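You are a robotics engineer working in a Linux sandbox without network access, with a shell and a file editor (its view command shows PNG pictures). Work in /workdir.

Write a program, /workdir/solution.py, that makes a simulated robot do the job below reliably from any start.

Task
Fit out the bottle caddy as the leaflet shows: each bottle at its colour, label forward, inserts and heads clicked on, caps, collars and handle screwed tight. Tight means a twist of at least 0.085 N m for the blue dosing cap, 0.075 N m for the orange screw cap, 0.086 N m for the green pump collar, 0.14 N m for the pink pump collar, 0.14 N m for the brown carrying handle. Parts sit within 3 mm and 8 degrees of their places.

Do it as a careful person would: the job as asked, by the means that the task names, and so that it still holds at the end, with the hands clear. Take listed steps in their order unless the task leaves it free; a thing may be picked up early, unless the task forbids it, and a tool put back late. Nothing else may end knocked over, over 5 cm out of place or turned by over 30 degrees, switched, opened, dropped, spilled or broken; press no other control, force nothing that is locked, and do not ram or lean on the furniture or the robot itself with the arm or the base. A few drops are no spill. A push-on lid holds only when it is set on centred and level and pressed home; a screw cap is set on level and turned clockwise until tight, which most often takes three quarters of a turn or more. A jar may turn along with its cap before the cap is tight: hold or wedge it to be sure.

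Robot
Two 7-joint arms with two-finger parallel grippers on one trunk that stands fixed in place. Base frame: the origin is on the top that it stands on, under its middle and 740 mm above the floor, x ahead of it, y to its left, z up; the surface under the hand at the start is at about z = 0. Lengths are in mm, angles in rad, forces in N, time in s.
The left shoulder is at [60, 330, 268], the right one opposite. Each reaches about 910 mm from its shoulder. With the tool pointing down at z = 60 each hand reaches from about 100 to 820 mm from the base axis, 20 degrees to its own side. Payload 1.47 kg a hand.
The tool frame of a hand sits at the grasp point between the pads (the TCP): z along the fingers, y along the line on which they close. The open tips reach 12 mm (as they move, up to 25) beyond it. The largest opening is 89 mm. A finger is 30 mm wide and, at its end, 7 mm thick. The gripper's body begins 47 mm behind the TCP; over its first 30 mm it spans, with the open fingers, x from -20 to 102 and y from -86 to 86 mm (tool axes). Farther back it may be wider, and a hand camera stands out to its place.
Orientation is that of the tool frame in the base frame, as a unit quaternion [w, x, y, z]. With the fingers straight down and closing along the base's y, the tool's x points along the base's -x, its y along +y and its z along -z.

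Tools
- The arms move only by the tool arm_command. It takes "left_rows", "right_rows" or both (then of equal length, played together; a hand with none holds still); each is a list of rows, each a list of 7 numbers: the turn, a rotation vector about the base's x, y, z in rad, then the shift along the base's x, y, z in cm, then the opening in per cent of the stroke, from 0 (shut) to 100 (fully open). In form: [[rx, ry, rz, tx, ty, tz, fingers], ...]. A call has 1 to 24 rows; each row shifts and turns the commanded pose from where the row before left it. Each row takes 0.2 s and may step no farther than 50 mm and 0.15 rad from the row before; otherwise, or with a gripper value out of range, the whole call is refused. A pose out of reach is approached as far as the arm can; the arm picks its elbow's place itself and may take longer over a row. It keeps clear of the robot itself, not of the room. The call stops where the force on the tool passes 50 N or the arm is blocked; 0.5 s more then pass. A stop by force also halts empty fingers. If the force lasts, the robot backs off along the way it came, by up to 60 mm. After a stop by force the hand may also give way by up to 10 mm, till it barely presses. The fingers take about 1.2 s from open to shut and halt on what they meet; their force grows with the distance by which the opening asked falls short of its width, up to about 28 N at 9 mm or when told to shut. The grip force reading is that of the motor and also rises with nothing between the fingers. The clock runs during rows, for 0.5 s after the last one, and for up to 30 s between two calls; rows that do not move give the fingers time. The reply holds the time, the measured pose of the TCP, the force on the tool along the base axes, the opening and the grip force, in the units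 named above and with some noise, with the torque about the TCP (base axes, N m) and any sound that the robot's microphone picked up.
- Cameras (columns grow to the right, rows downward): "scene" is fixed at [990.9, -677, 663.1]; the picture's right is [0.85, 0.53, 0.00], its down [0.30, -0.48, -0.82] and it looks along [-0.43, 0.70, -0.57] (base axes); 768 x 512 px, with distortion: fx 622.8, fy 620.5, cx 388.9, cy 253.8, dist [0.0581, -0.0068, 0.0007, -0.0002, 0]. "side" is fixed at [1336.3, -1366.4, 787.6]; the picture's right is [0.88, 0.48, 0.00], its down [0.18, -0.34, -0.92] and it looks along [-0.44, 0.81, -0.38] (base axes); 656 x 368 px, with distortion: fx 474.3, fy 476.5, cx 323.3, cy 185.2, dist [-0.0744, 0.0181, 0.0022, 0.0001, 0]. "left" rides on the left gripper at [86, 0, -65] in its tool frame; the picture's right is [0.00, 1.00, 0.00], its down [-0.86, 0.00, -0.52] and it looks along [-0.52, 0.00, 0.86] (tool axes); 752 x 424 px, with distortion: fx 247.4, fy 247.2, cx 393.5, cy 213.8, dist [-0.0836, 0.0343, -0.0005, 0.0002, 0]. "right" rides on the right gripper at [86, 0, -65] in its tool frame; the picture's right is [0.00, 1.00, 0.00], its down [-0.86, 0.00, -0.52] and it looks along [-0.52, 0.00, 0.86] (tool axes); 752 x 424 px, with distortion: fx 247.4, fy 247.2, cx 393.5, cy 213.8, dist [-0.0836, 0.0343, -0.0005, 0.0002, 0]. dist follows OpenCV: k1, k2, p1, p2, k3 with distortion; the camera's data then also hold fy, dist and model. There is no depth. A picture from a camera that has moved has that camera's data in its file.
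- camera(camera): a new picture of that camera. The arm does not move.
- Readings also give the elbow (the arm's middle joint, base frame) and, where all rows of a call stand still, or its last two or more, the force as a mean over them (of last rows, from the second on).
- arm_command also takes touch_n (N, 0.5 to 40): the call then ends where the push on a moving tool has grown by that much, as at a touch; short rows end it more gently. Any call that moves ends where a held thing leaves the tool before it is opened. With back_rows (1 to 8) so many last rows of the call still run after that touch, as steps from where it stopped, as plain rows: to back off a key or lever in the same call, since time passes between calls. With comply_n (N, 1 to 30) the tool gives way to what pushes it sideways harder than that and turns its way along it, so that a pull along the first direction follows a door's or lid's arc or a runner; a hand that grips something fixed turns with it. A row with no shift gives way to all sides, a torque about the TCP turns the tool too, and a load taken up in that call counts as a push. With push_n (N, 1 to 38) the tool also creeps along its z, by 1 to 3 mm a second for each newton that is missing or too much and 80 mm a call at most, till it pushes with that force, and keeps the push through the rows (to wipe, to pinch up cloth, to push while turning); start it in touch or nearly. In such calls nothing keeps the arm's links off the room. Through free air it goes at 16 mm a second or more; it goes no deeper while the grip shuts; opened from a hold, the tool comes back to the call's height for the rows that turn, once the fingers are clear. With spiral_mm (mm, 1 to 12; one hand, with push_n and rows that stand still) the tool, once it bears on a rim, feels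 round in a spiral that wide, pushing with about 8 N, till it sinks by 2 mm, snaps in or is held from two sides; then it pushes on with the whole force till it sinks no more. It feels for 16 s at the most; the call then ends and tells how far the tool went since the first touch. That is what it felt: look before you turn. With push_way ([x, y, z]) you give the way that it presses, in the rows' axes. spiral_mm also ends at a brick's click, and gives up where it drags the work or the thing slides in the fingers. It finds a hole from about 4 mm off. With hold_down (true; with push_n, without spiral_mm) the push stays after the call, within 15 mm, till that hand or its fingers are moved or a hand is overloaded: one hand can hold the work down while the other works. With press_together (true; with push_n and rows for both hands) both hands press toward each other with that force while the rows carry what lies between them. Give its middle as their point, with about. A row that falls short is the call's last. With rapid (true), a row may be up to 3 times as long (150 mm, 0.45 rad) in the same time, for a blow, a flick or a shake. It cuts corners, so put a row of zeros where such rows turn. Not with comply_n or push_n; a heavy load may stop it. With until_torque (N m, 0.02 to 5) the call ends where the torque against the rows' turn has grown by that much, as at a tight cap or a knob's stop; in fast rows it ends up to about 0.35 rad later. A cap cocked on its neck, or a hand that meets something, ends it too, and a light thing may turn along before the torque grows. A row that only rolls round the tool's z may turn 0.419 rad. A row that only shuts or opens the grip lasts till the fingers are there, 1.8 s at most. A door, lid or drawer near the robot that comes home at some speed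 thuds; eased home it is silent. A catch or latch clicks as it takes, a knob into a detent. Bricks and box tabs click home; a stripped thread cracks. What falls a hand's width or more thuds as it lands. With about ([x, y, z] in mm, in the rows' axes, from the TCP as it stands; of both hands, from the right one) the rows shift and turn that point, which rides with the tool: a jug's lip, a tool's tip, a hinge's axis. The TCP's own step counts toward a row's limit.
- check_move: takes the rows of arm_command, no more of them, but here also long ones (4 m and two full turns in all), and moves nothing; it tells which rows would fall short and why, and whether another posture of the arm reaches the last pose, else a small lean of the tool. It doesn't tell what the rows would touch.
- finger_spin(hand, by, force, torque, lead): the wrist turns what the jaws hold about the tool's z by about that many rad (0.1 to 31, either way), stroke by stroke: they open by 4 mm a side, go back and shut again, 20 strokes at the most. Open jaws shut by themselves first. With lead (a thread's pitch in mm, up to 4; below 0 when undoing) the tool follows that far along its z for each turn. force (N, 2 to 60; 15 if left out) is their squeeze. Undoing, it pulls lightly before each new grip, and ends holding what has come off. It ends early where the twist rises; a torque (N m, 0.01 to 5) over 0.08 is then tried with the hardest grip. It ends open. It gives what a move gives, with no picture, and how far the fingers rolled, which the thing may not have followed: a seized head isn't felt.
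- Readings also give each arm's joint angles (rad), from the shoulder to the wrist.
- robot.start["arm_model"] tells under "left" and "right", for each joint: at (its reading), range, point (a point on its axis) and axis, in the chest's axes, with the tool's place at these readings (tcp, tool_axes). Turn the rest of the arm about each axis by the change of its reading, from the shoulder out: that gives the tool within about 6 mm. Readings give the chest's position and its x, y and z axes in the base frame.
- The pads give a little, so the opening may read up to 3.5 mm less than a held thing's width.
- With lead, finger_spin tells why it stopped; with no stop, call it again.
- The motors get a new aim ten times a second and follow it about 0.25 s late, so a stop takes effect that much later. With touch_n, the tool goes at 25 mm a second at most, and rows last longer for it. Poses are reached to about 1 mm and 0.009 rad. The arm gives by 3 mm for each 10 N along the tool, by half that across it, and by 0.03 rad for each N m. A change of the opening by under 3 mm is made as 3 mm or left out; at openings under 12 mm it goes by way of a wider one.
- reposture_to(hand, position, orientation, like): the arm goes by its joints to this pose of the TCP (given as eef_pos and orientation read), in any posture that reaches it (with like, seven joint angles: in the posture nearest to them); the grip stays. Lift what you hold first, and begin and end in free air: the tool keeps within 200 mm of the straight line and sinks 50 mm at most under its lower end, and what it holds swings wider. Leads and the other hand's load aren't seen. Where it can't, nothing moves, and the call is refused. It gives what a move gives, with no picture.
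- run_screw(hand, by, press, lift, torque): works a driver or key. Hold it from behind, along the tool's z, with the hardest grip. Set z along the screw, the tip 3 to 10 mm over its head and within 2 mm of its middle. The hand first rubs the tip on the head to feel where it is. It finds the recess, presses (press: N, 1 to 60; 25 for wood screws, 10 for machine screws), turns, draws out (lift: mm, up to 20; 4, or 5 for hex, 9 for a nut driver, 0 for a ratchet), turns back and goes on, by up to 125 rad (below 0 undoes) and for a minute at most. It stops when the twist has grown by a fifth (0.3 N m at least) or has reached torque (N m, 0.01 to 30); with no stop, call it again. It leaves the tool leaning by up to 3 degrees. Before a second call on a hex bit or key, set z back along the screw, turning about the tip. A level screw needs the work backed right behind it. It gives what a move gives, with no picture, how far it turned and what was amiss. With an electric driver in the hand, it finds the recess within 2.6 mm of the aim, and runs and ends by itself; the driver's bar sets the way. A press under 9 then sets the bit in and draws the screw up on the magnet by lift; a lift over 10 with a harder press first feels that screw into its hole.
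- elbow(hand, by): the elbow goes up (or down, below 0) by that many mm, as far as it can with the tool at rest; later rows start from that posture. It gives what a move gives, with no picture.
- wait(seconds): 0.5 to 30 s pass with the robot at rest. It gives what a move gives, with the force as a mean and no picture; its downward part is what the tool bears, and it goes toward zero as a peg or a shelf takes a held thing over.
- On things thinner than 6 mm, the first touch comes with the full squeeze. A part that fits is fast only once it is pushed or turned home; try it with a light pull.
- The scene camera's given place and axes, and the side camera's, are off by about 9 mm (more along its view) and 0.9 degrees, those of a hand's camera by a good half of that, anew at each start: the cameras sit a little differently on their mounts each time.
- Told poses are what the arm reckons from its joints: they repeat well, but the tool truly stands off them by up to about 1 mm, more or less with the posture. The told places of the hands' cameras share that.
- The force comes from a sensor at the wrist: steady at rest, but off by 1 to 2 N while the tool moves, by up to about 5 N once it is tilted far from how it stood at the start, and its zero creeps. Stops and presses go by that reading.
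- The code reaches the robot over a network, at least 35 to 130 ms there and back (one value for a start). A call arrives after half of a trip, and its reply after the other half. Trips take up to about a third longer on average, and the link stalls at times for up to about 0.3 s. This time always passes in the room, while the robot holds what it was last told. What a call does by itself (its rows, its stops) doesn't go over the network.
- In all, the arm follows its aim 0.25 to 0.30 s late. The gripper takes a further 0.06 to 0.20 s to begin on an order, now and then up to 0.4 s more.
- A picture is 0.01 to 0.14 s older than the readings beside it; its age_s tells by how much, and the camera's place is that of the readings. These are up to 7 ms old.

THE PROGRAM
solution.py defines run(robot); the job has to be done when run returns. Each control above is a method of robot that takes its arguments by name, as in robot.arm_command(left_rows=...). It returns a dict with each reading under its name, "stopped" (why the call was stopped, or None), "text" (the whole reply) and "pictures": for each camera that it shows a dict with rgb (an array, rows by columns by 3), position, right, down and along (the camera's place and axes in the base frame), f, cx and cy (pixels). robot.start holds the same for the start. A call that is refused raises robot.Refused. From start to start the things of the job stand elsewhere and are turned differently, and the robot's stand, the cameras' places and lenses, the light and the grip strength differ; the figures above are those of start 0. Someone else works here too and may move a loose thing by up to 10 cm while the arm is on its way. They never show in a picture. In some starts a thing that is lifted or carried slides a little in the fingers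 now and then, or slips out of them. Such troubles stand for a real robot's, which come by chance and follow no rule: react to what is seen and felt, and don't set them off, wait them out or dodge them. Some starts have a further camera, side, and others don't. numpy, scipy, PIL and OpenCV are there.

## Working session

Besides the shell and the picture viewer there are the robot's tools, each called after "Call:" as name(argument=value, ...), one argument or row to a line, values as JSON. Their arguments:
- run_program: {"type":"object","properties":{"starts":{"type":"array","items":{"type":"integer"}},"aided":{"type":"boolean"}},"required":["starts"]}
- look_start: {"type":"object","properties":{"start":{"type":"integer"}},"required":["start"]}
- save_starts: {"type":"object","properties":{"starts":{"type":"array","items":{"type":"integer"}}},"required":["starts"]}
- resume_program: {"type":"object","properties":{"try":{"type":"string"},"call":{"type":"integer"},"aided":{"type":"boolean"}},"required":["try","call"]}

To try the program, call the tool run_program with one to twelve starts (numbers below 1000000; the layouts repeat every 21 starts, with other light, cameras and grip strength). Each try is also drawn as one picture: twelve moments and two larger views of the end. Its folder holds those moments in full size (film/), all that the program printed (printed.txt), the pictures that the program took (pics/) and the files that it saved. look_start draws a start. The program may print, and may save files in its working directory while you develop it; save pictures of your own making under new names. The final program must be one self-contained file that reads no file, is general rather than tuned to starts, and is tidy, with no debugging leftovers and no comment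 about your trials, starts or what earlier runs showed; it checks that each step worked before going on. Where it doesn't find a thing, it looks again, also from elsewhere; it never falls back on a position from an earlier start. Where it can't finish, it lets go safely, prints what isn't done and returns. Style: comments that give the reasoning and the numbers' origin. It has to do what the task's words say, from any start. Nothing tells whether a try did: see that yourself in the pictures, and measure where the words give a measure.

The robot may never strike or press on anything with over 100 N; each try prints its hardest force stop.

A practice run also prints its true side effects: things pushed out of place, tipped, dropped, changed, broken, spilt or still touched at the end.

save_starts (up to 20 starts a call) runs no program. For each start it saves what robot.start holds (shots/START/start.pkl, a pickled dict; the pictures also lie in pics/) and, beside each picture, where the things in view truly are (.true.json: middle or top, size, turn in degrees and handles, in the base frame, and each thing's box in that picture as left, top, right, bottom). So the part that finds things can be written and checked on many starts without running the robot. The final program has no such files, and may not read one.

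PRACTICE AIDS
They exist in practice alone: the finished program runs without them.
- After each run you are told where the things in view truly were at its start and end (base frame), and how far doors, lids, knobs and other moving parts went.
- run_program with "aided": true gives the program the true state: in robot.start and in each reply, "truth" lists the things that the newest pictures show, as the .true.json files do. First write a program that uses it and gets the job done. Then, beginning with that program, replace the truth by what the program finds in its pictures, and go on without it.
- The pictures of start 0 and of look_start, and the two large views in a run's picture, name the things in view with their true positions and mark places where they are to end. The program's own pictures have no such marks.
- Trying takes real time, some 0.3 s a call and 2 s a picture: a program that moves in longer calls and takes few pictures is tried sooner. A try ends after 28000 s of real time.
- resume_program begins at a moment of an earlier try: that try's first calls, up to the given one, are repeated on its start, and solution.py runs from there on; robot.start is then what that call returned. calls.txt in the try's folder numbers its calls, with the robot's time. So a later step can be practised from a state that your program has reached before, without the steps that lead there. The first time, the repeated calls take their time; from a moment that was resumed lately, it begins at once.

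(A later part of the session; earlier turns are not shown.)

```bash
cd /workdir; cat dev/lg.sh; cat dev/exp/hook.py; ls runs | tail -14; W=170 bash dev/lg.sh 033_start20 600 680 | head -90
```

```text
#!/bin/bash
# lg.sh run [from [to]] : events (or all calls with -a)
if [ "$1" = -a ]; then A=1; shift; fi
awk -v a=${2:-0} -v b=${3:-99999} -v all=$A '($2>=a && $2<=b || $2+0==0) && (all || $1!=".")' /workdir/runs/$1/log.txt | sed 's/; the commanded pose is now the measured one//; s/stopped in row/row/; s/(\(left\|right\) hand)//; s/the force on the tool changed by as much as was asked/TOUCH/; s/ age0//; s/  */ /g' | cut -c1-${W:-170}
# ---- development hooks ----
import os, pickle, time, traceback, resource, builtins
np.set_printoptions(precision=1, suppress=True, linewidth=220, formatter={'float_kind': lambda v: '%.1f' % v})
_log = open('log.txt', 'w', buffering=1); _obs = open('obs.pkl', 'wb'); _S = dict(n=0, t=0.0, job=None, truth={}, depth=0)
_NAMES={'brown handle':'brown carrying handle','blue cap':'blue dosing cap','orange cap':'orange screw cap','pink collar':'pink pump collar','green collar':'green pump collar','pink pump':'thick foam pump','green pump':'thin spray pump','pink head':'pink foam head','green head':'green spray head','blue insert':'pale blue pour spout','orange insert':'pale orange dropper plug','caddy':'wooden bottle caddy'}
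def _p(tag, *a): builtins.print(tag, _S['n'], '%.0fs' % _S['t'], *a, file=_log)
def print(*a): _p('!!', *a); _S['last'] = a
def _ps(P): return 'None' if P is None else '%s t%.1f y%.1f' % (P.p, np.degrees(P.tilt), np.degrees(heading(P.R[:, 0])))
_call = Link.call
def _call2(self, name, **k):
    _S['n'] += 1
    try: r = _call(self, name, **k)
    except Refusal as e: _S['n'] -= 1; _p('~~', str(e)[:100], np.round(k.get('like', []), 2).tolist()); raise
    _S['t'] = self.readings['time']
    for t in r.get('truth') or []: _S['truth'][t['name']] = dict(t, n=_S['n'])
    h = k.get('hand') or k.get('camera') or ('left' if 'left_rows' in k else 'right')
    rows = k.get(h + '_rows'); opts = {a: b for a, b in k.items() if not a.endswith('rows') and a not in ('hand', 'camera', 'position', 'orientation', 'like')}
    heard = [l for l in r.get('text','').split('\n') if 'heard' in l or 'reach' in l]
    if name == 'camera': _p('. ', 'camera', h)
    else: _p('. ', h[0], name[:3], len(rows or []), opts or '', np.array(r[h + '_eef_pos']), 'F', np.array(r[h + '_force']), 'Tz%.3f o%.1f j1 %.2f j7 %.2f' % (r[h + '_torque'][2], r[h + '_opening'], r[h + '_joint angles'][0], r[h + '_joint angles'][6]), (r['stopped'] or '')[:150], *heard)
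    return r
Link.call = _call2
def _state():
    j = _S['job']; w = j.world
    return dict(n=_S['n'], poses={t.name: t.pose and (t.pose.R, t.pose.p) for t in (w.board, w.caddy, w.stand, w.leaflet, *w.parts.values())}, fitted=[p.name for p in w.fitted],
                last={p.name: p.last_place for p in w.parts.values()},
                hands={h.name: dict(mount=(h.mount.R, h.mount.p), balance=h.balance, opening=h.opening, asked=h.asked, load=h.load and h.load.name, hold=h.hold and (h.hold.R, h.hold.p), aim=(h.aim.R, h.aim.p), offset=(h.offset.R, h.offset.p), parked=h.parked, joints=h.joints) for h in j.hands})
_look = Hand.look
def _look2(self):
    v = _look(self); pickle.dump(dict(_state(), kind='view', hand=self.name, tool=(v.tool.R, v.tool.p), truth={k: t for k, t in _S['truth'].items() if t['n'] == _S['n']}), _obs); _obs.flush(); return v
Hand.look = _look2
def _err(part, pose=None):
    pose = pose or part.pose; t = _S['truth'].get(_NAMES.get(part.name, part.name))
    if pose is None or t is None: return ''
    return 'err%s t%.0f/%.0f y%.0f/%.0f age%d' % (pose((part.shape.low + part.shape.high) / 2) - t['centre'], np.degrees(pose.tilt), t['tilt'], np.degrees(heading(pose.R[:, 1])), t['yaw'], _S['n'] - t['n'])
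def _trace(owner, name, after=None):
    f = owner[name] if isinstance(owner, dict) else getattr(owner, name)
    def g(*a, **k):
        names = [x.name for x in a if isinstance(x, (Thing, Hand))]
        if after is None: _p('> ', name, *names)
        r = f(*a, **k)
        if after and not (name == 'refit' and 'reaches' in k and r > 0.28): _p('< ', name, *names, after(r, *a))
        return r
    owner.__setitem__(name, g) if isinstance(owner, dict) else setattr(owner, name, g)
for _n in 'pick set_down place press screw square_bottle'.split(): _trace(globals(), _n)
for _n in 'survey review examine shift free_up put_aside recover'.split(): _trace(Job, _n)
_trace(globals(), 'look_over', lambda r, h, w, p: '%.1f %.1f lean %.1f turn %.1f ' % (r[0], r[1], np.degrees(r[2]), np.degrees(r[3])) + _err(p))
_fit = fit
def fit(thing, views, others, *a, **k):
    if thing.name != 'load': return _fit(thing, views, others, *a, **k)
    P = thing.pose; b = agreement(thing, views, others); r = _fit(thing, views, others, *a, **k); T = views[0].tool
    _S['load'] = '%.2f>%.2f d%s r%s ' % (b, r, (thing.middle - P(thing.shape.middle)) @ T.R, np.degrees(rotvec(thing.pose.R @ P.R.T)) @ T.R); return r
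_trace(globals(), 'follow_load', lambda r, h, w, v, *a: _S['load'] + _err(h.load, h.pose @ h.hold))
_trace(globals(), 'best_plan', lambda r, hs, p, *a: r and '%s lean %.0f>%.0f width %.0f open %.0f cpu %.0f' % (r.hand.name, np.degrees(angle_between((p.pose @ r.grip.tool).axis, -Z)), np.degrees(angle_between(r.end.axis, -Z)), r.grip.width, r.opening, time.process_time()))
_trace(Part, 'refit', lambda r, p, v, *a: '%.2f nv%d %s ' % (r, len(v), _ps(p.pose)) + _err(p))
_refit = Part.refit
_trace(Part, 'search', lambda r, p, *a: '%.2f %s ' % (r, _ps(p.pose)) + _err(p))
_trace(World, 'refit_caddy', lambda r, w, v: '%s %s ' % (r, _ps(w.caddy.pose)) + _err(w.caddy))
_trace(World, 'refit_bottle', lambda r, w, b, v: '%.2f %s ' % (r, _ps(b.pose)) + _err(b))
_do = Job.do; _states = []
def _do2(self, part):
    _states.append(_state()); pickle.dump(_states, open('states.pkl', 'wb')); _p('##', part.name, 'cpu %.0f' % time.process_time())
    if STOP_AT and part.kind == STOP_AT: raise Trouble('stop asked')
    return _do(self, part)
Job.do = _do2
def restore(job, s):
    w = job.world
    for t in (w.board, w.caddy, w.stand, w.leaflet, *w.parts.values()): t.pose = s['poses'][t.name] and Pose(*s['poses'][t.name])
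    w.fitted = [w.parts[n] for n in s['fitted']]
    for p in w.parts.values(): p.last_place = s['last'][p.name]
    for h in job.hands:
        d = s['hands'][h.name]; h.mount, h.aim, h.offset = Pose(*d['mount']), Pose(*d['aim']), Pose(*d['offset']); h.balance, h.asked, h.parked = d['balance'], d['asked'], d['parked']
def _work(self):
    world = self.world; self.unfold(); world.read_survey(self.survey()); bad = []
    for kind in STEPS:
        while todo := [p for p in world.parts.values() if p.kind == kind and ONLY(p) and p not in world.fitted and p not in bad and (kind == 'handle' or all(b.colour != p.colour for b in bad))]:
            part = min(todo, key=lambda part: PI if part.pose is None else round(part.pose.tilt, 0))
            try: self.do(part)
            except Trouble as t:
                print('GIVEUP', t); bad.append(part); self.release()
                if self.holder(): self.put_aside(self.holder())
Job.work = _work
ONLY = lambda p: True
STOP_AT = None; RESUME = None; ATTEMPTS = 3
def run(robot):
    global RESUME
    RESUME = None
    if 'scene' not in robot.start.get('pictures', {}):
        import glob
        for f in sorted(glob.glob('/workdir/runs/*/states.pkl'))[::-1]:
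            for s in pickle.load(open(f, 'rb')):
                if RESUME is None and all(norm(np.array(robot.start[h + '_joint angles']) - s['hands'][h]['joints']) < 0.004 for h in ('left', 'right')): RESUME = f.split('/')[-2], s['n'], s
    if RESUME:
        s = RESUME[2]; builtins.print(RESUME[:2])
        first = pickle.load(open('/workdir/runs/%s/first.pkl' % RESUME[0], 'rb'))
        robot.start.update({k: v for k, v in first.items() if k not in robot.start}); robot.start['pictures'] = first['pictures']
        Job.unfold = lambda self: None; Job.survey0 = Job.survey; _S['n'] = RESUME[1]
        def once(self): Job.survey = Job.survey0
        Job.survey = once; World.read_survey = lambda self, v: restore(_S['job'], s)
    pickle.dump({k: (v if k != 'pictures' else {c: dict(p, rgb=None) for c, p in v.items()}) for k, v in robot.start.items()}, open('first.pkl', 'wb'))
    job = _S['job'] = Job(robot)
    try:
        try: job.work()
        except Trouble as trouble: print(f"Giving up: {trouble}.")
        job.finish()
    except Exception: print(traceback.format_exc())
    builtins.print(str(_S.get('last'))[-90:], 'cpu %.0f %dMB' % (time.process_time(), resource.getrusage(0).ru_maxrss / 1024))
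032_start16
032_start17
032_start18
032_start9
033_start10
033_start14
033_start15
033_start16
033_start17
033_start19
033_start20
033_start24
033_start33
033_start34
< 602 955s follow_load left 0.82>0.83 d[0.4 -0.0 -0.4] r[0.1 0.3 -0.0] err[-0.8 0.3 -2.1] t0/0 y75/74
< 602 955s refit_caddy True [424.1 29.8 8.0] t0.0 y-0.1 err[-0.8 -0.2 0.0] t0/0 y90/90
< 602 955s refit_bottle green bottle 0.70 [424.1 -20.5 14.7] t0.0 y-1.2 err[-0.8 -0.5 -1.2] t0/0 y89/90
< 611 972s follow_load left 0.75>0.76 d[-0.7 0.0 0.1] r[-0.0 -0.7 0.0] err[-0.4 -0.2 -2.0] t0/0 y75/74
< 611 972s refit_caddy True [424.2 29.8 8.0] t0.0 y-0.1 err[-0.8 -0.2 0.0] t0/0 y90/90
< 611 972s refit_bottle green bottle 0.69 [424.1 -20.5 14.7] t0.0 y-1.4 err[-0.7 -0.6 -1.2] t0/0 y89/90
< 627 996s refit_caddy True [424.1 29.4 8.0] t0.0 y-0.1 err[-0.8 -0.6 0.0] t0/0 y90/90
< 627 996s refit_bottle green bottle 0.65 [424.2 -20.6 14.7] t0.0 y0.4 err[-0.7 -0.6 -1.2] t0/0 y90/90
< 627 996s refit green pump 0.69 nv3 [418.9 -19.6 28.8] t3.5 y-0.1 err[-1.7 -0.3 -0.3] t4/1 y90/74
< 627 996s look_over left green pump 0.3 0.1 lean 3.5 turn -0.0 err[-1.7 -0.3 -0.3] t4/1 y90/74
## 627 996s pink pump cpu 166
> 627 996s examine pink pump
< 639 1015s search pink pump board 0.78 [417.2 230.5 16.3] t85.0 y19.0 err[-0.8 -0.5 -0.9] t85/84 y141/145
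< 639 1015s best_plan pink pump left lean 35>50 width 34 open 48 cpu 168
> 639 1015s pick pink pump
< 650 1031s refit pink pump 0.69 nv2 [417.3 230.8 14.2] t82.9 y36.4 err[-0.7 -0.5 -1.0] t83/84 y141/145
< 655 1036s refit pink pump 0.65 nv3 [417.2 230.7 14.1] t83.0 y39.1 err[-0.8 -0.6 -1.2] t83/84 y141/145
< 658 1038s follow_load left 0.13>0.18 d[1.1 0.1 1.6] r[0.0 1.8 -0.1] err[0.5 -1.1 -0.4] t83/85 y141/144
> 658 1038s place left
< 662 1046s follow_load left 0.45>0.64 d[1.5 0.0 -2.7] r[0.0 -2.9 0.0] err[0.4 -1.3 3.9] t3/2 y-15/14
< 662 1046s refit_caddy True [424.2 27.3 8.0] t0.0 y0.1 err[-0.7 -2.7 0.0] t0/0 y90/90
< 662 1046s refit_bottle pink bottle 0.30 [424.4 146.8 15.8] t0.0 y4.5 err[-0.4 -2.2 -0.1] t0/0 y95/91
< 671 1064s follow_load left 0.75>0.79 d[1.4 -0.0 -0.3] r[0.0 0.6 0.0] err[0.0 -1.4 4.0] t0/1 y-15/14
< 671 1064s refit_caddy True [424.3 27.5 8.0] t0.0 y0.0 err[-0.7 -2.5 0.0] t0/0 y90/90
< 671 1064s refit_bottle pink bottle 0.74 [424.1 147.5 15.8] t0.0 y1.9 err[-0.7 -1.5 -0.1] t0/0 y92/91
```

```bash
cd /workdir; W=190 bash dev/lg.sh -a 033_start20 655 720 | head -90
```

```text
. 655 1036s camera left
< 655 1036s refit pink pump 0.65 nv3 [417.2 230.7 14.1] t83.0 y39.1 err[-0.8 -0.6 -1.2] t83/84 y141/145
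. 656 1038s l arm 1 [477.2 305.2 45.6] F [0.4 0.5 1.7] Tz-0.010 o21.3 j1 0.43 j7 0.33 
. 657 1038s l arm 1 [477.2 305.2 45.6] F [0.2 0.6 2.2] Tz0.010 o21.3 j1 0.43 j7 0.33 
. 658 1038s camera left
< 658 1038s follow_load left 0.13>0.18 d[1.1 0.1 1.6] r[0.0 1.8 -0.1] err[0.5 -1.1 -0.4] t83/85 y141/144
> 658 1038s place left
. 659 1041s l arm 6 [476.4 305.7 156.3] F [-0.1 -0.3 -0.2] Tz-0.010 o21.3 j1 0.46 j7 0.49 
. 660 1046s l arm 21 [428.8 168.3 234.6] F [0.0 -0.3 0.2] Tz0.010 o21.3 j1 0.42 j7 -2.16 
. 661 1046s l arm 1 [428.5 168.5 234.5] F [-0.2 -0.2 0.1] Tz0.030 o21.3 j1 0.42 j7 -2.16 
. 662 1046s camera left
< 662 1046s follow_load left 0.45>0.64 d[1.5 0.0 -2.7] r[0.0 -2.9 0.0] err[0.4 -1.3 3.9] t3/2 y-15/14
< 662 1046s refit_caddy True [424.2 27.3 8.0] t0.0 y0.1 err[-0.7 -2.7 0.0] t0/0 y90/90
< 662 1046s refit_bottle pink bottle 0.30 [424.4 146.8 15.8] t0.0 y4.5 err[-0.4 -2.2 -0.1] t0/0 y95/91
. 663 1048s l arm 1 [428.1 167.4 233.3] F [-0.6 0.0 0.0] Tz0.070 o21.3 j1 0.41 j7 -2.21 
. 664 1048s l arm 1 [428.4 167.5 233.5] F [-0.4 -0.5 0.3] Tz0.040 o21.3 j1 0.41 j7 -2.21 
. 665 1054s l arm 24 {'touch_n': 2} [428.5 167.4 198.0] F [-0.3 -0.2 0.3] Tz0.040 o21.3 j1 0.41 j7 -2.30 
. 666 1059s l arm 24 {'touch_n': 2} [428.4 167.7 161.9] F [-0.8 -0.2 0.4] Tz0.090 o21.3 j1 0.41 j7 -2.40 
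. 667 1061s l arm 5 {'touch_n': 2} [428.7 167.6 154.7] F [-0.3 -0.2 0.3] Tz0.040 o21.3 j1 0.41 j7 -2.41 
. 668 1062s l arm 1 {'touch_n': 6} [428.8 167.6 154.9] F [-0.3 -0.3 0.2] Tz0.040 o21.3 j1 0.41 j7 -2.41 
. 669 1063s l arm 1 [428.8 167.8 152.4] F [-0.7 -0.8 0.3] Tz0.070 o21.3 j1 0.41 j7 -2.42 
. 670 1064s l arm 1 [428.8 167.8 152.4] F [-0.6 -0.8 0.5] Tz0.070 o21.3 j1 0.41 j7 -2.42 
. 671 1064s camera left
< 671 1064s follow_load left 0.75>0.79 d[1.4 -0.0 -0.3] r[0.0 0.6 0.0] err[0.0 -1.4 4.0] t0/1 y-15/14
< 671 1064s refit_caddy True [424.3 27.5 8.0] t0.0 y0.0 err[-0.7 -2.5 0.0] t0/0 y90/90
< 671 1064s refit_bottle pink bottle 0.74 [424.1 147.5 15.8] t0.0 y1.9 err[-0.7 -1.5 -0.1] t0/0 y92/91
. 672 1066s l arm 5 [428.0 168.3 149.1] F [-0.8 -0.5 0.2] Tz0.080 o21.3 j1 0.40 j7 -2.43 
. 673 1067s l arm 5 [428.3 168.7 148.8] F [-0.1 -0.6 0.3] Tz0.010 o21.3 j1 0.40 j7 -2.43 
. 674 1069s l arm 5 [427.5 169.4 148.6] F [-0.2 -0.3 0.3] Tz0.030 o21.3 j1 0.40 j7 -2.43 
. 675 1071s l arm 5 [428.1 168.5 149.0] F [-0.6 -0.2 0.2] Tz0.070 o21.3 j1 0.40 j7 -2.43 
. 676 1074s l arm 24 {'touch_n': 2} [428.1 168.6 143.2] F [-0.2 -0.7 0.9] Tz0.030 o21.3 j1 0.40 j7 -2.44 row 11 : TOUCH; the commanded pose now lies on the row's line, as far along as t
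. 677 1074s l arm 1 [428.0 168.9 146.5] F [-0.4 -0.2 0.4] Tz0.040 o21.3 j1 0.40 j7 -2.44 
. 678 1076s l arm 5 [428.0 168.8 149.3] F [-0.4 -0.6 0.1] Tz0.040 o21.3 j1 0.40 j7 -2.43 
. 679 1078s l arm 5 [428.6 169.9 149.1] F [-0.2 -0.3 0.0] Tz0.020 o21.3 j1 0.40 j7 -2.43 
. 680 1080s l arm 5 [428.4 169.4 149.1] F [-0.2 -0.3 0.2] Tz0.030 o21.3 j1 0.40 j7 -2.43 
. 681 1082s l arm 24 {'touch_n': 2} [428.0 169.4 143.3] F [-0.4 -1.0 0.9] Tz0.040 o21.3 j1 0.39 j7 -2.44 row 11 : TOUCH; the commanded pose now lies on the row's line, as far along as t
. 682 1083s l arm 1 [428.0 169.3 146.4] F [-0.4 -0.6 0.4] Tz0.040 o21.3 j1 0.39 j7 -2.44 
. 683 1085s l arm 5 [428.1 167.9 148.6] F [0.2 -0.4 0.7] Tz-0.020 o21.3 j1 0.40 j7 -2.42 
. 684 1088s l arm 24 {'touch_n': 2} [428.0 168.0 143.5] F [-0.5 -0.2 1.0] Tz0.070 o21.3 j1 0.39 j7 -2.43 row 10 : TOUCH; the commanded pose now lies on the row's line, as far along as t
. 685 1088s l arm 1 [428.0 168.1 146.6] F [-0.5 -0.5 0.1] Tz0.050 o21.3 j1 0.39 j7 -2.43 
. 686 1090s l arm 5 [427.2 169.1 148.9] F [-0.4 -0.2 0.4] Tz0.050 o21.3 j1 0.39 j7 -2.43 
. 687 1093s l arm 24 {'touch_n': 2} [427.1 169.0 143.5] F [-0.5 -0.2 1.1] Tz0.040 o21.3 j1 0.39 j7 -2.44 row 11 : TOUCH; the commanded pose now lies on the row's line, as far along as t
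. 688 1094s l arm 1 [427.0 169.1 146.5] F [-0.2 -0.1 -0.1] Tz0.030 o21.3 j1 0.39 j7 -2.44 
. 689 1096s l arm 5 [428.9 169.2 149.0] F [-0.4 -0.3 0.4] Tz0.050 o21.3 j1 0.39 j7 -2.43 
. 690 1098s l arm 24 {'touch_n': 2} [428.8 169.3 143.5] F [-0.1 -0.7 0.7] Tz0.010 o21.3 j1 0.39 j7 -2.44 row 11 : TOUCH; the commanded pose now lies on the row's line, as far along as t
. 691 1099s l arm 1 [428.9 169.1 146.9] F [-0.1 -0.6 0.4] Tz0.000 o21.3 j1 0.39 j7 -2.43 
. 692 1101s l arm 5 [427.3 168.3 148.4] F [-0.6 -0.6 0.1] Tz0.060 o21.3 j1 0.39 j7 -2.43 
. 693 1102s l arm 5 [427.3 168.2 148.3] F [-0.4 0.2 0.2] Tz0.050 o21.3 j1 0.39 j7 -2.43 
. 694 1104s l arm 5 [427.2 168.2 148.8] F [-0.5 -0.4 0.0] Tz0.060 o21.3 j1 0.39 j7 -2.43 
. 695 1107s l arm 24 {'touch_n': 2} [427.5 168.8 143.3] F [-0.4 -0.4 1.0] Tz0.040 o21.3 j1 0.39 j7 -2.44 row 10 : TOUCH; the commanded pose now lies on the row's line, as far along as t
. 696 1108s l arm 1 [426.4 167.8 146.6] F [-0.2 -0.5 -0.3] Tz0.020 o21.3 j1 0.39 j7 -2.43 
. 697 1109s l arm 5 [427.7 167.5 149.5] F [-0.4 -0.3 0.3] Tz0.050 o21.3 j1 0.38 j7 -2.43 
. 698 1111s l arm 5 [429.1 167.9 149.3] F [-0.4 -0.5 -0.1] Tz0.050 o21.3 j1 0.38 j7 -2.43 
. 699 1113s l arm 5 [428.1 168.3 149.2] F [-0.2 -0.5 0.2] Tz0.020 o21.3 j1 0.38 j7 -2.43 
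. 700 1114s l arm 5 [429.1 167.6 149.2] F [0.0 -0.4 0.0] Tz0.000 o21.3 j1 0.38 j7 -2.43 
. 701 1117s l arm 24 {'touch_n': 2} [429.2 167.8 143.3] F [-0.4 0.1 0.8] Tz0.040 o21.3 j1 0.38 j7 -2.44 row 11 : TOUCH; the commanded pose now lies on the row's line, as far along as t
. 702 1118s l arm 1 [428.9 167.7 146.6] F [-0.5 -0.2 -0.1] Tz0.060 o21.3 j1 0.38 j7 -2.44 
. 703 1120s l arm 5 [427.3 170.6 149.0] F [-0.3 -0.3 0.3] Tz0.030 o21.3 j1 0.38 j7 -2.43 
. 704 1121s l arm 5 [427.3 170.6 149.5] F [-0.3 -0.3 0.3] Tz0.030 o21.3 j1 0.37 j7 -2.43 
. 705 1123s l arm 5 [427.3 170.5 149.3] F [-0.7 -0.4 0.1] Tz0.080 o21.3 j1 0.37 j7 -2.43 
. 706 1125s l arm 5 [428.2 169.7 149.1] F [-0.2 -0.3 0.4] Tz0.030 o21.3 j1 0.37 j7 -2.43 
. 707 1128s l arm 24 {'touch_n': 2} [428.3 169.6 143.5] F [-0.6 -0.5 0.6] Tz0.080 o21.3 j1 0.37 j7 -2.44 row 11 : TOUCH; the commanded pose now lies on the row's line, as far along as t
. 708 1128s l arm 1 [428.1 169.7 146.5] F [0.2 -0.6 0.1] Tz-0.020 o21.3 j1 0.37 j7 -2.44 
. 709 1130s l arm 1 [427.2 168.9 152.4] F [-0.1 -0.3 -0.1] Tz0.010 o21.3 j1 0.38 j7 -2.42 
. 710 1130s l arm 1 [427.2 168.9 152.4] F [-0.1 -0.3 -0.4] Tz0.010 o21.3 j1 0.38 j7 -2.42 
. 711 1130s camera left
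< 711 1130s follow_load left 0.65>0.72 d[1.3 -0.0 0.4] r[-0.0 0.9 -0.0] err[-0.3 -1.0 3.7] t0/0 y-15/14
< 711 1130s refit_caddy True [424.2 27.6 8.0] t0.0 y0.1 err[-0.7 -2.4 0.0] t0/0 y90/90
< 711 1130s refit_bottle pink bottle 0.82 [423.7 147.4 15.8] t0.0 y1.6 err[-1.1 -1.6 -0.1] t0/0 y92/91
. 712 1132s l arm 5 [428.7 170.2 148.7] F [-0.4 0.1 0.3] Tz0.060 o21.3 j1 0.37 j7 -2.43 
. 713 1134s l arm 5 [427.9 169.1 148.8] F [-0.1 -0.1 0.4] Tz0.020 o21.3 j1 0.37 j7 -2.43 
. 714 1136s l arm 5 [428.5 169.8 148.7] F [-0.4 -0.2 0.3] Tz0.060 o21.3 j1 0.37 j7 -2.43 
. 715 1138s l arm 5 [428.4 169.8 149.2] F [-0.5 -0.3 0.1] Tz0.060 o21.3 j1 0.37 j7 -2.42 
. 716 1140s l arm 24 {'touch_n': 2} [427.8 169.3 143.3] F [-0.6 -0.3 1.0] Tz0.050 o21.3 j1 0.37 j7 -2.44 row 10 : TOUCH; the commanded pose now lies on the row's line, as far along as t
. 717 1141s l arm 1 [427.8 169.4 146.4] F [-0.4 -0.2 0.5] Tz0.050 o21.3 j1 0.37 j7 -2.43 
. 718 1143s l arm 5 [426.8 168.0 149.3] F [-0.1 -0.4 0.0] Tz0.010 o21.3 j1 0.37 j7 -2.43 
. 719 1144s l arm 5 [426.2 166.9 149.0] F [0.2 -0.1 0.5] Tz-0.010 o21.3 j1 0.37 j7 -2.43 
. 720 1146s l arm 5 [426.4 167.3 148.8] F [-0.3 -0.8 0.7] Tz0.020 o21.3 j1 0.37 j7 -2.43 
```

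```bash
cd /workdir; W=170 bash dev/lg.sh 033_start20 690 1400 | head -90; cat dev/show.py; cat dev/rv.py
```

```text
< 711 1130s follow_load left 0.65>0.72 d[1.3 -0.0 0.4] r[-0.0 0.9 -0.0] err[-0.3 -1.0 3.7] t0/0 y-15/14
< 711 1130s refit_caddy True [424.2 27.6 8.0] t0.0 y0.1 err[-0.7 -2.4 0.0] t0/0 y90/90
< 711 1130s refit_bottle pink bottle 0.82 [423.7 147.4 15.8] t0.0 y1.6 err[-1.1 -1.6 -0.1] t0/0 y92/91
< 750 1196s follow_load left 0.61>0.75 d[1.6 -0.0 0.3] r[-0.0 0.9 -0.0] err[-0.7 -1.8 3.2] t0/0 y-15/14
< 750 1196s refit_caddy True [424.2 27.6 8.0] t0.0 y0.1 err[-0.7 -2.4 0.0] t0/0 y90/90
< 750 1196s refit_bottle pink bottle 0.78 [423.4 147.8 15.8] t0.0 y1.6 err[-1.4 -2.2 -0.1] t0/0 y92/92
< 795 1272s follow_load left 0.67>0.76 d[1.3 -0.0 -0.1] r[0.0 0.5 0.0] err[-0.4 -1.4 3.8] t0/1 y-15/15
< 795 1272s refit_caddy True [424.3 27.5 8.0] t0.0 y0.0 err[-0.7 -2.5 0.0] t0/0 y90/90
< 795 1272s refit_bottle pink bottle 0.84 [423.2 147.7 15.8] t0.0 y0.3 err[-0.6 -2.3 -0.1] t0/0 y90/91
< 832 1334s follow_load left 0.66>0.79 d[1.7 -0.0 0.0] r[0.0 0.9 0.0] err[-0.6 -1.3 3.6] t0/0 y-15/15
< 832 1334s refit_caddy True [424.1 27.6 8.0] t0.0 y0.1 err[-0.8 -2.4 0.0] t0/0 y90/90
< 832 1334s refit_bottle pink bottle 0.80 [422.6 147.9 15.8] t0.0 y-1.0 err[-1.2 -2.1 -0.1] t0/0 y89/89
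!! 876 1409s pink pump: the pink pump does not enter its seat
> 876 1409s recover pink pump
> 876 1409s review
< 896 1436s refit_caddy True [424.1 30.2 8.0] t0.0 y0.0 err[-0.9 0.2 0.0] t0/0 y90/90
< 896 1436s search blue bottle board 0.22 [453.9 -275.5 29.2] t89.2 y90.3 err[-0.8 0.9 -0.3] t89/90 y-119/-119
> 896 1436s survey
< 950 1523s refit_caddy True [424.0 29.9 8.0] t0.0 y0.0 err[-1.0 -0.1 0.0] t0/0 y90/90
< 950 1523s search blue bottle board 0.26 [453.9 -275.9 28.1] t89.0 y120.2 err[-0.6 0.9 -1.2] t89/90 y-120/-119
> 950 1523s place left
< 953 1545s follow_load left 0.59>0.71 d[1.1 0.0 -0.3] r[0.0 0.1 0.1] err[-0.4 -1.8 4.2] t0/0 y-15/15
< 953 1545s refit_caddy True [424.0 27.2 8.0] t0.0 y0.1 err[-0.9 -2.7 0.0] t0/0 y90/90
< 953 1545s refit_bottle pink bottle 0.88 [423.1 147.9 15.8] t0.0 y-0.9 err[-0.8 -2.1 -0.1] t0/0 y89/90
< 962 1563s follow_load left 0.65>0.78 d[1.6 -0.0 -0.0] r[0.0 0.7 0.0] err[0.1 -1.1 4.0] t0/0 y-15/15
< 962 1563s refit_caddy True [424.0 27.5 8.0] t0.0 y0.1 err[-1.0 -2.5 0.0] t0/0 y90/90
< 962 1563s refit_bottle pink bottle 0.85 [423.1 148.1 15.8] t0.0 y-0.8 err[-0.8 -1.9 -0.1] t0/0 y89/90
< 1001 1629s follow_load left 0.59>0.73 d[1.4 -0.0 0.7] r[0.0 1.1 0.0] err[-0.3 -1.3 3.9] t0/0 y-15/15
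< 1001 1629s refit_caddy True [424.1 27.6 8.0] t0.0 y0.1 err[-0.8 -2.4 0.0] t0/0 y90/90
< 1001 1629s refit_bottle pink bottle 0.89 [423.4 147.9 15.8] t0.0 y-0.1 err[-1.5 -1.1 -0.1] t0/0 y90/92
< 1049 1710s follow_load left 0.55>0.74 d[1.5 -0.0 0.5] r[0.0 0.8 0.0] err[-0.9 -4.1 4.9] t1/1 y-15/15
< 1049 1710s refit_caddy True [424.1 27.4 8.0] t0.0 y0.0 err[-0.8 -2.6 0.0] t0/0 y90/90
< 1049 1710s refit_bottle pink bottle 0.80 [423.1 147.9 15.8] t0.0 y0.0 err[-1.7 -2.1 -0.1] t0/0 y90/92
< 1093 1782s follow_load left 0.71>0.72 d[0.5 -0.0 0.3] r[0.0 0.9 0.0] err[-0.5 -3.3 4.8] t0/1 y-15/15
< 1093 1782s refit_caddy True [423.9 27.6 8.0] t0.0 y0.1 err[-1.0 -2.4 0.0] t0/0 y90/90
< 1093 1782s refit_bottle pink bottle 0.88 [423.1 147.7 15.8] t0.0 y-0.8 err[-0.7 -1.3 -0.1] t0/0 y89/90
< 1129 1841s follow_load left 0.70>0.72 d[0.5 -0.0 0.3] r[0.0 0.9 0.0] err[-0.8 -2.8 4.7] t0/1 y-15/15
< 1129 1841s refit_caddy True [424.0 27.6 8.0] t0.0 y0.0 err[-1.0 -2.4 0.0] t0/0 y90/90
< 1129 1841s refit_bottle pink bottle 0.86 [423.3 147.9 15.8] t0.0 y-1.2 err[-0.5 -2.1 -0.1] t0/0 y89/90
!! 1173 1914s pink pump: the pink pump does not enter its seat
> 1173 1914s recover pink pump
> 1173 1914s review
< 1189 1939s refit_caddy True [424.1 30.0 8.0] t0.0 y-0.0 err[-0.8 0.0 0.0] t0/0 y90/90
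< 1189 1939s search blue bottle board 0.25 [453.8 -275.5 28.2] t88.7 y165.0 err[-0.8 1.0 -0.7] t89/90 y-119/-119
> 1189 1939s survey
< 1243 2022s refit_caddy True [424.0 29.8 8.0] t0.0 y-0.0 err[-0.9 -0.2 0.0] t0/0 y90/90
< 1243 2022s search blue bottle board 0.28 [453.7 -275.9 27.9] t88.9 y103.8 err[-0.8 0.9 -1.3] t89/90 y-120/-119
> 1243 2022s place left
< 1246 2042s follow_load left 0.67>0.63 d[0.4 0.0 -1.7] r[0.1 -0.6 0.1] err[-0.8 -3.0 4.9] t0/1 y-15/15
< 1246 2042s refit_caddy True [423.8 27.2 8.0] t0.0 y0.0 err[-1.2 -2.8 0.0] t0/0 y90/90
< 1246 2042s refit_bottle pink bottle 0.86 [423.0 147.3 15.8] t0.0 y-0.6 err[-0.9 -1.7 -0.1] t0/0 y89/90
< 1255 2059s follow_load left 0.71>0.72 d[0.4 -0.0 0.3] r[0.0 0.8 0.0] err[-1.1 -2.7 4.9] t0/1 y-15/15
< 1255 2059s refit_caddy True [423.9 27.5 8.0] t0.0 y0.0 err[-1.0 -2.5 0.0] t0/0 y90/90
< 1255 2059s refit_bottle pink bottle 0.82 [422.8 147.4 15.8] t0.0 y-0.3 err[-1.0 -1.6 -0.1] t0/0 y90/90
< 1288 2113s follow_load left 0.70>0.73 d[0.3 -0.0 0.1] r[0.0 0.8 0.0] err[-0.5 -2.8 4.8] t0/1 y-15/15
< 1288 2113s refit_caddy True [423.9 27.5 8.0] t0.0 y-0.0 err[-1.0 -2.5 0.0] t0/0 y90/90
< 1288 2113s refit_bottle pink bottle 0.78 [422.8 147.6 15.8] t0.0 y-0.0 err[-1.0 -2.4 -0.1] t0/0 y90/90
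< 1330 2182s follow_load left 0.59>0.78 d[0.1 -0.0 -0.9] r[0.1 0.4 0.1] err[-0.3 -1.5 5.5] t0/1 y-15/15
< 1330 2182s refit_caddy True [424.0 27.5 8.0] t0.0 y-0.0 err[-0.9 -2.5 0.0] t0/0 y90/90
< 1330 2182s refit_bottle pink bottle 0.76 [422.7 147.7 15.8] t0.0 y0.7 err[-1.2 -2.3 -0.1] t0/0 y91/90
< 1375 2254s follow_load left 0.76>0.80 d[0.8 -0.0 -1.0] r[0.1 -0.3 0.1] err[0.1 -1.8 5.1] t0/1 y-15/15
< 1375 2254s refit_caddy True [424.0 27.4 8.0] t0.0 y-0.0 err[-0.9 -2.6 0.0] t0/0 y90/90
< 1375 2254s refit_bottle pink bottle 0.76 [422.6 147.6 15.8] t0.0 y0.8 err[-1.2 -2.3 -0.1] t0/0 y91/90
from rv import *
import sys
T=Try(sys.argv[1]); name=sys.argv[2]; ims=[]
ns=T.calls(int(sys.argv[3]),int(sys.argv[4]))
for n in ns:
    v=T.view(n); w=T.world(n); p=w.parts[name]
    th=v.load if v.load and v.hand.load.name==name else p
    if th.pose is None: th.pose=next((T.world(m).parts[name].pose for m in sorted(T.R,key=lambda m:abs(m-n)) if T.R[m]['poses'][name]),None)
    im=around(v,th,[],int(sys.argv[5]) if len(sys.argv)>5 else 300,1.4); cv2.putText(im,str(n),(3,14),0,.5,(255,255,0),1); ims.append(im)
sheet(ims,4)
"""replay helpers: views and states of a try"""
from off import *
import json
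def records(run):
    f=open(f'/workdir/runs/{run}/obs.pkl','rb'); out=[]
    try:
        while True: out.append(pickle.load(f))
    except (EOFError,pickle.UnpicklingError): return out
class Try:
    def __init__(s,run): s.run=run; s.R={r['n']:r for r in records(run) if r['kind']=='view'}; s.hands={n:FakeHand(n) for n in('left','right')}; s.F=dict(zip(s.R,sorted((f[:-4] for f in glob.glob(f'/workdir/runs/{run}/pics/*.png') if '/000_' not in f),key=lambda f:int(f.split('/')[-1].split('_')[0]))[-len(s.R):]))
    def calls(s,a=0,b=1e9): return [n for n in s.R if a<=n<=b]
    def world(s,n):
        r=s.R[max(k for k in s.R if k<=n)]; w=World()
        for t in (w.board,w.caddy,w.stand,w.leaflet,*w.parts.values()): t.pose=r['poses'][t.name] and Pose(*r['poses'][t.name])
        w.fitted=[w.parts[k] for k in r['fitted']]
        for p in w.parts.values(): p.last_place=r['last'][p.name]
        return w
    def view(s,n,keep=False):
        r=s.R[n]; h=s.hands[r['hand']]; d=r['hands'][h.name]
        if not keep: h.mount=Pose(*d['mount']); h.balance=d['balance']
        h.opening=d['opening']; h.load=d['load'] and make_parts()[d['load']]; h.hold=d['load'] and d['hold'] and Pose(*d['hold'])
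        f=s.F[n]; p=json.load(open(f+'.json')); p['rgb']=np.ascontiguousarray(cv2.imread(f+'.png')[...,::-1])
        v=View(p,h,Pose(*r['tool'])); v.n=n; v.truth=r['truth']; return v
    def views(s,a,b): return [s.view(n) for n in s.calls(a,b)]
def err(part,v,pose=None):
    t=v.truth.get(NAMES.get(part.name,'wooden bottle caddy')); pose=pose or part.pose
    return 'err%s t%.1f/%.0f y%.1f/%.0f'%(pose((part.shape.low+part.shape.high)/2)-t['centre'],np.degrees(pose.tilt),t['tilt'],np.degrees(heading(pose.R[:,1])),t['yaw']) if t else '-'
def sheet(ims,cols=5,path='/tmp/a.png'):
    ims=list(ims); ims+=[ims[0]*0]*(-len(ims)%cols); cv2.imwrite(path,np.vstack([np.hstack(ims[i:i+cols]) for i in range(0,len(ims),cols)]))
```

```bash
cd /workdir; grep -n '!!' runs/033_start16/log.txt | head -20; awk '$1=="." && / j1 /{for(i=1;i<=NF;i++) if($i=="j1" && $(i+1)<0.3) {print; break}}' runs/033_start16/log.txt | cut -c1-150 | head -40
```

```text
189:!! 151 243s green bottle: the right arm has no safe posture for a move
195:!! 154 248s green bottle: the right arm has no safe posture for a move
201:!! 157 250s green bottle: the right arm has no safe posture for a move
202:!! 157 250s GIVEUP the green bottle could not be fitted
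205:!! 157 250s orange bottle: the right arm has no safe posture for a move
208:!! 157 250s orange bottle: the right arm has no safe posture for a move
211:!! 157 250s orange bottle: the right arm has no safe posture for a move
212:!! 157 250s GIVEUP the orange bottle could not be fitted
218:!! 160 254s pink bottle: the right arm has no safe posture for a move
1000:!! 785 1211s Not done: green bottle, orange bottle, orange cap, green collar, green pump, green head, orange insert.
.  52 77s l arm 8  [457.4 394.6 230.0] F [-0.4 0.6 0.4] Tz-0.010 o88.7 j1 0.27 j7 2.42 
.  53 78s l arm 1  [457.5 394.1 229.9] F [0.0 -0.2 -0.2] Tz-0.010 o88.7 j1 0.27 j7 2.42 
.  138 228s r arm 20  [503.0 -274.3 148.7] F [-0.4 0.3 0.8] Tz0.000 o53.9 j1 0.18 j7 2.40 
.  139 229s r arm 1  [503.2 -274.7 149.2] F [-0.2 0.0 0.5] Tz0.000 o53.9 j1 0.17 j7 2.40 
.  141 232s r arm 12  [503.4 -274.4 148.7] F [-0.1 -0.3 0.6] Tz0.000 o53.9 j1 0.15 j7 0.80 
.  142 233s r arm 1  [503.3 -274.3 148.7] F [-0.1 -0.6 0.7] Tz0.000 o53.9 j1 0.15 j7 0.80 
.  144 235s r arm 7  [503.4 -274.5 168.8] F [0.2 -0.1 0.8] Tz0.000 o53.9 j1 0.15 j7 0.00 
.  145 237s r rep 0  [502.9 -274.9 168.7] F [-0.1 0.1 0.4] Tz0.000 o53.9 j1 0.15 j7 -0.80 
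.  146 238s r arm 1  [503.3 -274.6 149.8] F [0.0 -0.1 0.6] Tz0.000 o53.9 j1 0.14 j7 -0.80 
.  147 238s r arm 1  [503.1 -274.5 149.6] F [0.0 0.1 0.6] Tz0.000 o53.9 j1 0.14 j7 -0.80 
.  149 242s r arm 12  [503.2 -275.1 149.0] F [0.0 -0.1 0.6] Tz0.000 o53.9 j1 0.12 j7 -2.40 
.  150 243s r arm 1  [503.3 -274.9 149.0] F [0.1 -0.3 0.6] Tz0.000 o53.9 j1 0.12 j7 -2.40 
.  152 247s r arm 4  [470.4 -252.0 230.7] F [0.3 0.0 0.6] Tz-0.010 o58.0 j1 0.15 j7 -2.34 
.  153 248s r arm 1  [470.7 -252.2 230.5] F [0.3 -0.2 0.7] Tz0.000 o58.0 j1 0.15 j7 -2.34 
.  155 249s r arm 1  [470.8 -250.4 230.7] F [0.1 0.0 0.5] Tz0.000 o58.0 j1 0.15 j7 -2.34 
.  156 250s r arm 1  [470.9 -250.5 230.7] F [0.2 0.1 0.7] Tz-0.010 o58.0 j1 0.15 j7 -2.34 
.  158 253s r arm 4  [401.9 -277.6 148.6] F [0.0 -0.5 0.7] Tz0.000 o58.0 j1 0.14 j7 -2.40 
.  159 254s r arm 1  [403.0 -277.6 148.9] F [0.0 -0.3 0.7] Tz0.000 o58.0 j1 0.14 j7 -2.40 
.  161 256s r arm 4  [369.7 -255.3 230.2] F [0.0 -0.2 0.4] Tz-0.010 o58.0 j1 0.19 j7 -2.34 
.  162 257s r arm 1  [370.5 -255.3 230.2] F [0.0 -0.4 0.6] Tz0.000 o58.0 j1 0.19 j7 -2.34 
.  164 258s r arm 1  [369.9 -255.2 249.9] F [0.1 -0.2 0.5] Tz0.000 o58.0 j1 0.19 j7 -2.33 
.  169 266s r arm 12  [435.1 -301.5 230.7] F [-0.3 -0.2 0.6] Tz-0.010 o58.0 j1 0.26 j7 0.77 
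.  170 266s r arm 1  [435.1 -301.6 230.7] F [-0.3 -0.1 0.7] Tz0.000 o58.0 j1 0.26 j7 0.76 
.  172 267s r arm 1  [434.0 -301.7 250.4] F [0.0 0.0 1.0] Tz0.000 o58.0 j1 0.26 j7 0.77 
.  303 422s r arm 4  [577.9 -355.1 80.4] F [0.2 -0.1 0.7] Tz0.000 o50.5 j1 0.26 j7 -0.11 
.  304 423s r arm 1  [578.0 -355.2 80.3] F [0.0 0.0 0.7] Tz0.000 o50.5 j1 0.26 j7 -0.11 
.  306 424s r arm 1  [576.6 -354.4 80.2] F [0.1 -0.1 0.6] Tz-0.010 o50.5 j1 0.27 j7 -0.11 
.  307 426s r arm 2 {'touch_n': 6} [576.8 -354.3 64.9] F [0.1 0.1 0.6] Tz0.000 o50.5 j1 0.26 j7 -0.12 
.  308 428s r arm 2 {'touch_n': 6} [576.6 -354.8 39.1] F [0.2 0.0 0.6] Tz0.000 o50.5 j1 0.28 j7 -0.14 
.  309 429s r arm 1  [576.6 -354.8 39.3] F [0.0 -0.1 0.5] Tz0.000 o50.5 j1 0.28 j7 -0.14 
.  311 431s r arm 1  [576.6 -354.8 39.4] F [0.3 -0.2 0.7] Tz0.000 o36.9 j1 0.28 j7 -0.14 
.  312 432s r arm 1  [576.6 -354.8 39.4] F [0.1 -0.3 0.9] Tz0.000 o36.9 j1 0.28 j7 -0.14 
.  314 433s r arm 2  [576.7 -354.8 60.4] F [0.2 0.2 0.3] Tz0.000 o36.9 j1 0.29 j7 -0.12 
.  607 880s l arm 9  [520.0 249.3 58.4] F [0.3 -0.1 -0.8] Tz0.000 o33.2 j1 0.22 j7 -1.40 
.  608 881s l arm 1  [519.9 249.5 58.9] F [0.0 0.1 -0.7] Tz-0.010 o33.2 j1 0.22 j7 -1.41 
.  610 882s l arm 1  [519.9 249.5 58.8] F [0.1 0.1 -0.6] Tz0.000 o33.2 j1 0.22 j7 -1.41 
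.  611 883s l arm 1 {'touch_n': 6} [520.0 249.4 46.0] F [0.0 0.2 -0.6] Tz0.010 o33.2 j1 0.22 j7 -1.41 
.  612 887s l arm 15 {'touch_n': 2} [520.3 248.9 36.3] F [-0.2 0.3 -0.1] Tz-0.010 o33.2 j1 0.22 j7 -1.42 
.  613 888s l arm 1  [520.3 248.9 36.3] F [0.1 0.3 -0.2] Tz0.000 o33.2 j1 0.22 j7 -1.42 
.  614 889s l arm 1  [520.3 248.9 36.3] F [0.1 0.3 0.0] Tz0.000 o44.0 j1 0.22 j7 -1.42 
```

```bash
cd /workdir; for r in runs/033_*; do echo $r $(awk '$1=="." && / j1 /{for(i=1;i<=NF;i++) if($i=="j1") {if($(i+1)<m||m=="")m=$(i+1); if($(i+1)<0.2)c++}} END{print "minJ1",m,"n<0.2",c+0}' $r/log.txt) rep $(grep -c ' rep ' $r/log.txt) refused $(grep -c '^~~' $r/log.txt); done; cat dev/mock.py | head -120
```

```text
runs/033_start10 minJ1 0.20 n<0.2 0 rep 21 refused 0
runs/033_start14 minJ1 0.17 n<0.2 2 rep 26 refused 0
runs/033_start15 minJ1 0.21 n<0.2 0 rep 28 refused 4
runs/033_start16 minJ1 0.12 n<0.2 19 rep 19 refused 0
runs/033_start17 minJ1 0.18 n<0.2 3 rep 20 refused 0
runs/033_start19 minJ1 0.19 n<0.2 2 rep 26 refused 0
runs/033_start20 minJ1 0.19 n<0.2 2 rep 32 refused 0
runs/033_start24 minJ1 0.20 n<0.2 0 rep 24 refused 0
runs/033_start33 minJ1 0.19 n<0.2 1 rep 22 refused 0
runs/033_start34 minJ1 0.21 n<0.2 0 rep 21 refused 0
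"""kinematic mock: checks planning and motion logic without perception"""
from off import *
import resource, traceback
class Refused(Exception): pass
class Robot:
    Refused=Refused
    def __init__(s,n):
        s.start=pickle.load(open(f'/workdir/shots/{n}/start.pkl','rb')); s.r={k:v for k,v in s.start.items() if k not in('pictures','arm_model')}
        s.K={h:Kinematics(s.start,h) for h in('left','right')}; s.P={}; s.J={}; s.t=0; s.width=0; s.turned=0; s.n=dict(repost=0,pics=0,calls=0); s.low={}; s.j1=9; s.j7=0
        for h in s.K:
            w,x,y,z=s.r[h+'_orientation']; s.P[h]=Pose(Rotation.from_quat([x,y,z,w]).as_matrix(),s.r[h+'_eef_pos']); s.J[h]=np.array(s.r[h+'_joint angles'])
            s.start['pictures'][h]=s.pic(h)
    def pic(s,h):
        c=s.P[h]@NOMINAL_MOUNT; p=dict(s.start['pictures'][h]); p.update(position=c.p,right=c.R[:,0],down=c.R[:,1],along=c.R[:,2]); return p
    def reply(s,h,stopped=None,text=''):
        x,y,z,w=Rotation.from_matrix(s.P[h].R).as_quat(); s.n['calls']+=1
        s.r.update({h+'_orientation':[w,x,y,z],h+'_eef_pos':s.P[h].p,h+'_joint angles':s.J[h],'stopped':stopped,'text':text,'time':s.t}); return dict(s.r)
    def camera(s,camera): s.n['pics']+=1; r=s.reply(camera); r['pictures']={camera:s.pic(camera)}; return r
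    def ik(s,h,P,J):
        J=s.K[h].solve(P,J,-9)
        assert J is not None,('unreachable',P.p); return J
    def reposture_to(s,hand,position,orientation,like):
        w,x,y,z=orientation; s.P[hand]=Pose(Rotation.from_quat([x,y,z,w]).as_matrix(),position); s.J[hand]=s.ik(hand,s.P[hand],np.array(like)-[.1,0,-.1,0,0,0,0]); s.n['repost']+=1; s.t+=2; return s.reply(hand)
    def arm_command(s,left_rows=None,right_rows=None,touch_n=None,until_torque=None,push_n=None,comply_n=None):
        h='left' if left_rows else 'right'; hand=[x for x in job.hands if x.name==h][0]; W=job.world; s.t+=0.6
        assert 0<len(left_rows or right_rows)<=24
        for row in left_rows or right_rows:
            assert norm(row[:3])<=0.15 and norm(row[3:6])<=5 and 0<=row[6]<=100,row
            s.P[h]=s.P[h].turned(row[:3]).shifted(np.array(row[3:6])*10); s.J[h]=s.ik(h,s.P[h],s.J[h]); s.t+=max(0.2,norm(row[3:6])*0.4*bool(touch_n))
            s.r[h+'_opening']=max(row[6]*STROKE/100,s.width if row[6]==0 else 0); P=s.P[h]
            if W.leaflet.pose is not None:
                s.j1=min(s.j1,s.J[h][0]); s.j7=max(s.j7,abs(s.J[h][6]))
                if norm(row[:6])>1e-6:
                    pts=P(gripper_points(round(s.r[h+'_opening']))); 
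                    for th in [*W.things(),W.leaflet]:
                        if norm(th.middle-P.p)<th.shape.radius+200 and th is not s.cur and not (s.cur and th in W.stack(s.cur)):
                            d=th.distance(pts).min()
                            if d<3: s.low[(s.cur and s.cur.name,th.name)]=min(d,s.low.get((s.cur and s.cur.name,th.name),9))
            if until_torque:
                s.turned-=row[2]; tw=max(0,s.turned-(50 if s.cur.kind=='handle' else 12))*0.3; old=s.r[h+'_torque'][2]
                if tw-old>until_torque: s.r[h+'_torque']=[0,0,tw]; return s.reply(h,'as was asked')
            if touch_n and touch_n<5:
                L=hand.load
                if L is None: return s.reply(h,'as was asked')
                pose=P@hand.hold
                if norm(flat(pose.p-W.seat(L).p))<6 and pose.p[2]<W.seat(L).p[2]+{'insert':1.5,'cap':4,'collar':6,'head':1.5,'handle':9}.get(L.kind,0): s.turned=0; return s.reply(h,'as was asked')
                if P(hand.cloud())[:,2].min()<8: return s.reply(h,'as was asked')
        s.r[h+'_torque']=[0,0,max(0,s.turned-(50 if s.cur.kind=='handle' else 12))*0.3 if until_torque else 0]
        return s.reply(h,text='snap' if push_n else '')
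    cur=None
lib.fit=lambda *a,**k:0.6
lib.agreement=lambda *a:0.6
lib.Part.find_front=lambda *a,**k:False
lib.press=lambda *a:True
lib.as_seen=lambda t,*a:t.shape
lib.Part.seems_gone=lambda *a:False
lib.Evidence=lambda *a:None
lib.World.search=lambda *a:None
lib.World.review=lambda *a:None
opick=lib.pick
def pick2(world,part,plan):
    rb.width=plan.grip.width; rb.cur=part; tool=part.pose@plan.grip.tool
    if V or part.pose.tilt>0.14: notes.append('%s t%.0f %s tool%.0f>%.0f w%.0f room%.0f'%(part.name,np.degrees(part.pose.tilt),plan.hand.name[0],np.degrees(angle_between(tool.axis,-Z)),np.degrees(angle_between(plan.end.axis,-Z)),plan.grip.width,room(world.terrain(part),tool,plan.opening)))
    opick(world,part,plan)
lib.pick=pick2
def run_one(n,edit=None):
    global job,rb,notes
    notes=[]; rb=Robot(n); job=lib.Job(rb); t=time.time()
    def read(self,views):
        P=pickle.load(open(f'/workdir/dev/cache/w{n}.pkl','rb'))[0]
        for th in (self.board,self.caddy,self.stand,self.leaflet,*self.parts.values()): th.pose=P[th.name]
        T=truth(n)
        for nm,p in self.parts.items():
            tr=T[NAMES[nm]]
            if p.pose is None: print('missing',nm); self.fitted.append(p); p.pose=Pose(p=[400,-800,0]); continue
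            if 10<tr['tilt']<45:
                a=np.radians(tr['tilt']); p.pose=p.pose.turned(rotvec(swing(p.pose.axis,np.cos(a)*Z+np.sin(a)*unit(flat(p.pose.axis)))),p.middle)
        for p in self.parts.values():
            if p.pose is not None and p.kind not in('pump','handle'): p.refit([],[])
            if p.pose is not None:
                pts=p.pose(p.shape.corners); g=(pts[:,2]-8*self.board.covers(pts,0)).min()
                if g<4: p.pose=p.pose.shifted(-Z*g)
        if edit: edit(self)
    lib.World.read_survey=read
    lib.ATTEMPTS=2
    try: job.work()
    except Exception as e: print('FAIL',repr(e)); V and traceback.print_exc()
    print(n,'t%.0f cpu%.0f'%(rb.t,time.time()-t),*rb.n.values(),'j1 %.2f j7 %.2f'%(rb.j1,rb.j7),{k:round(v,1) for k,v in rb.low.items()} or '','; '.join(notes),flush=True)
V='-v' in sys.argv
if __name__=='__main__':
    for n in map(int,[a for a in sys.argv[1:] if a!='-v']): run_one(n)
```

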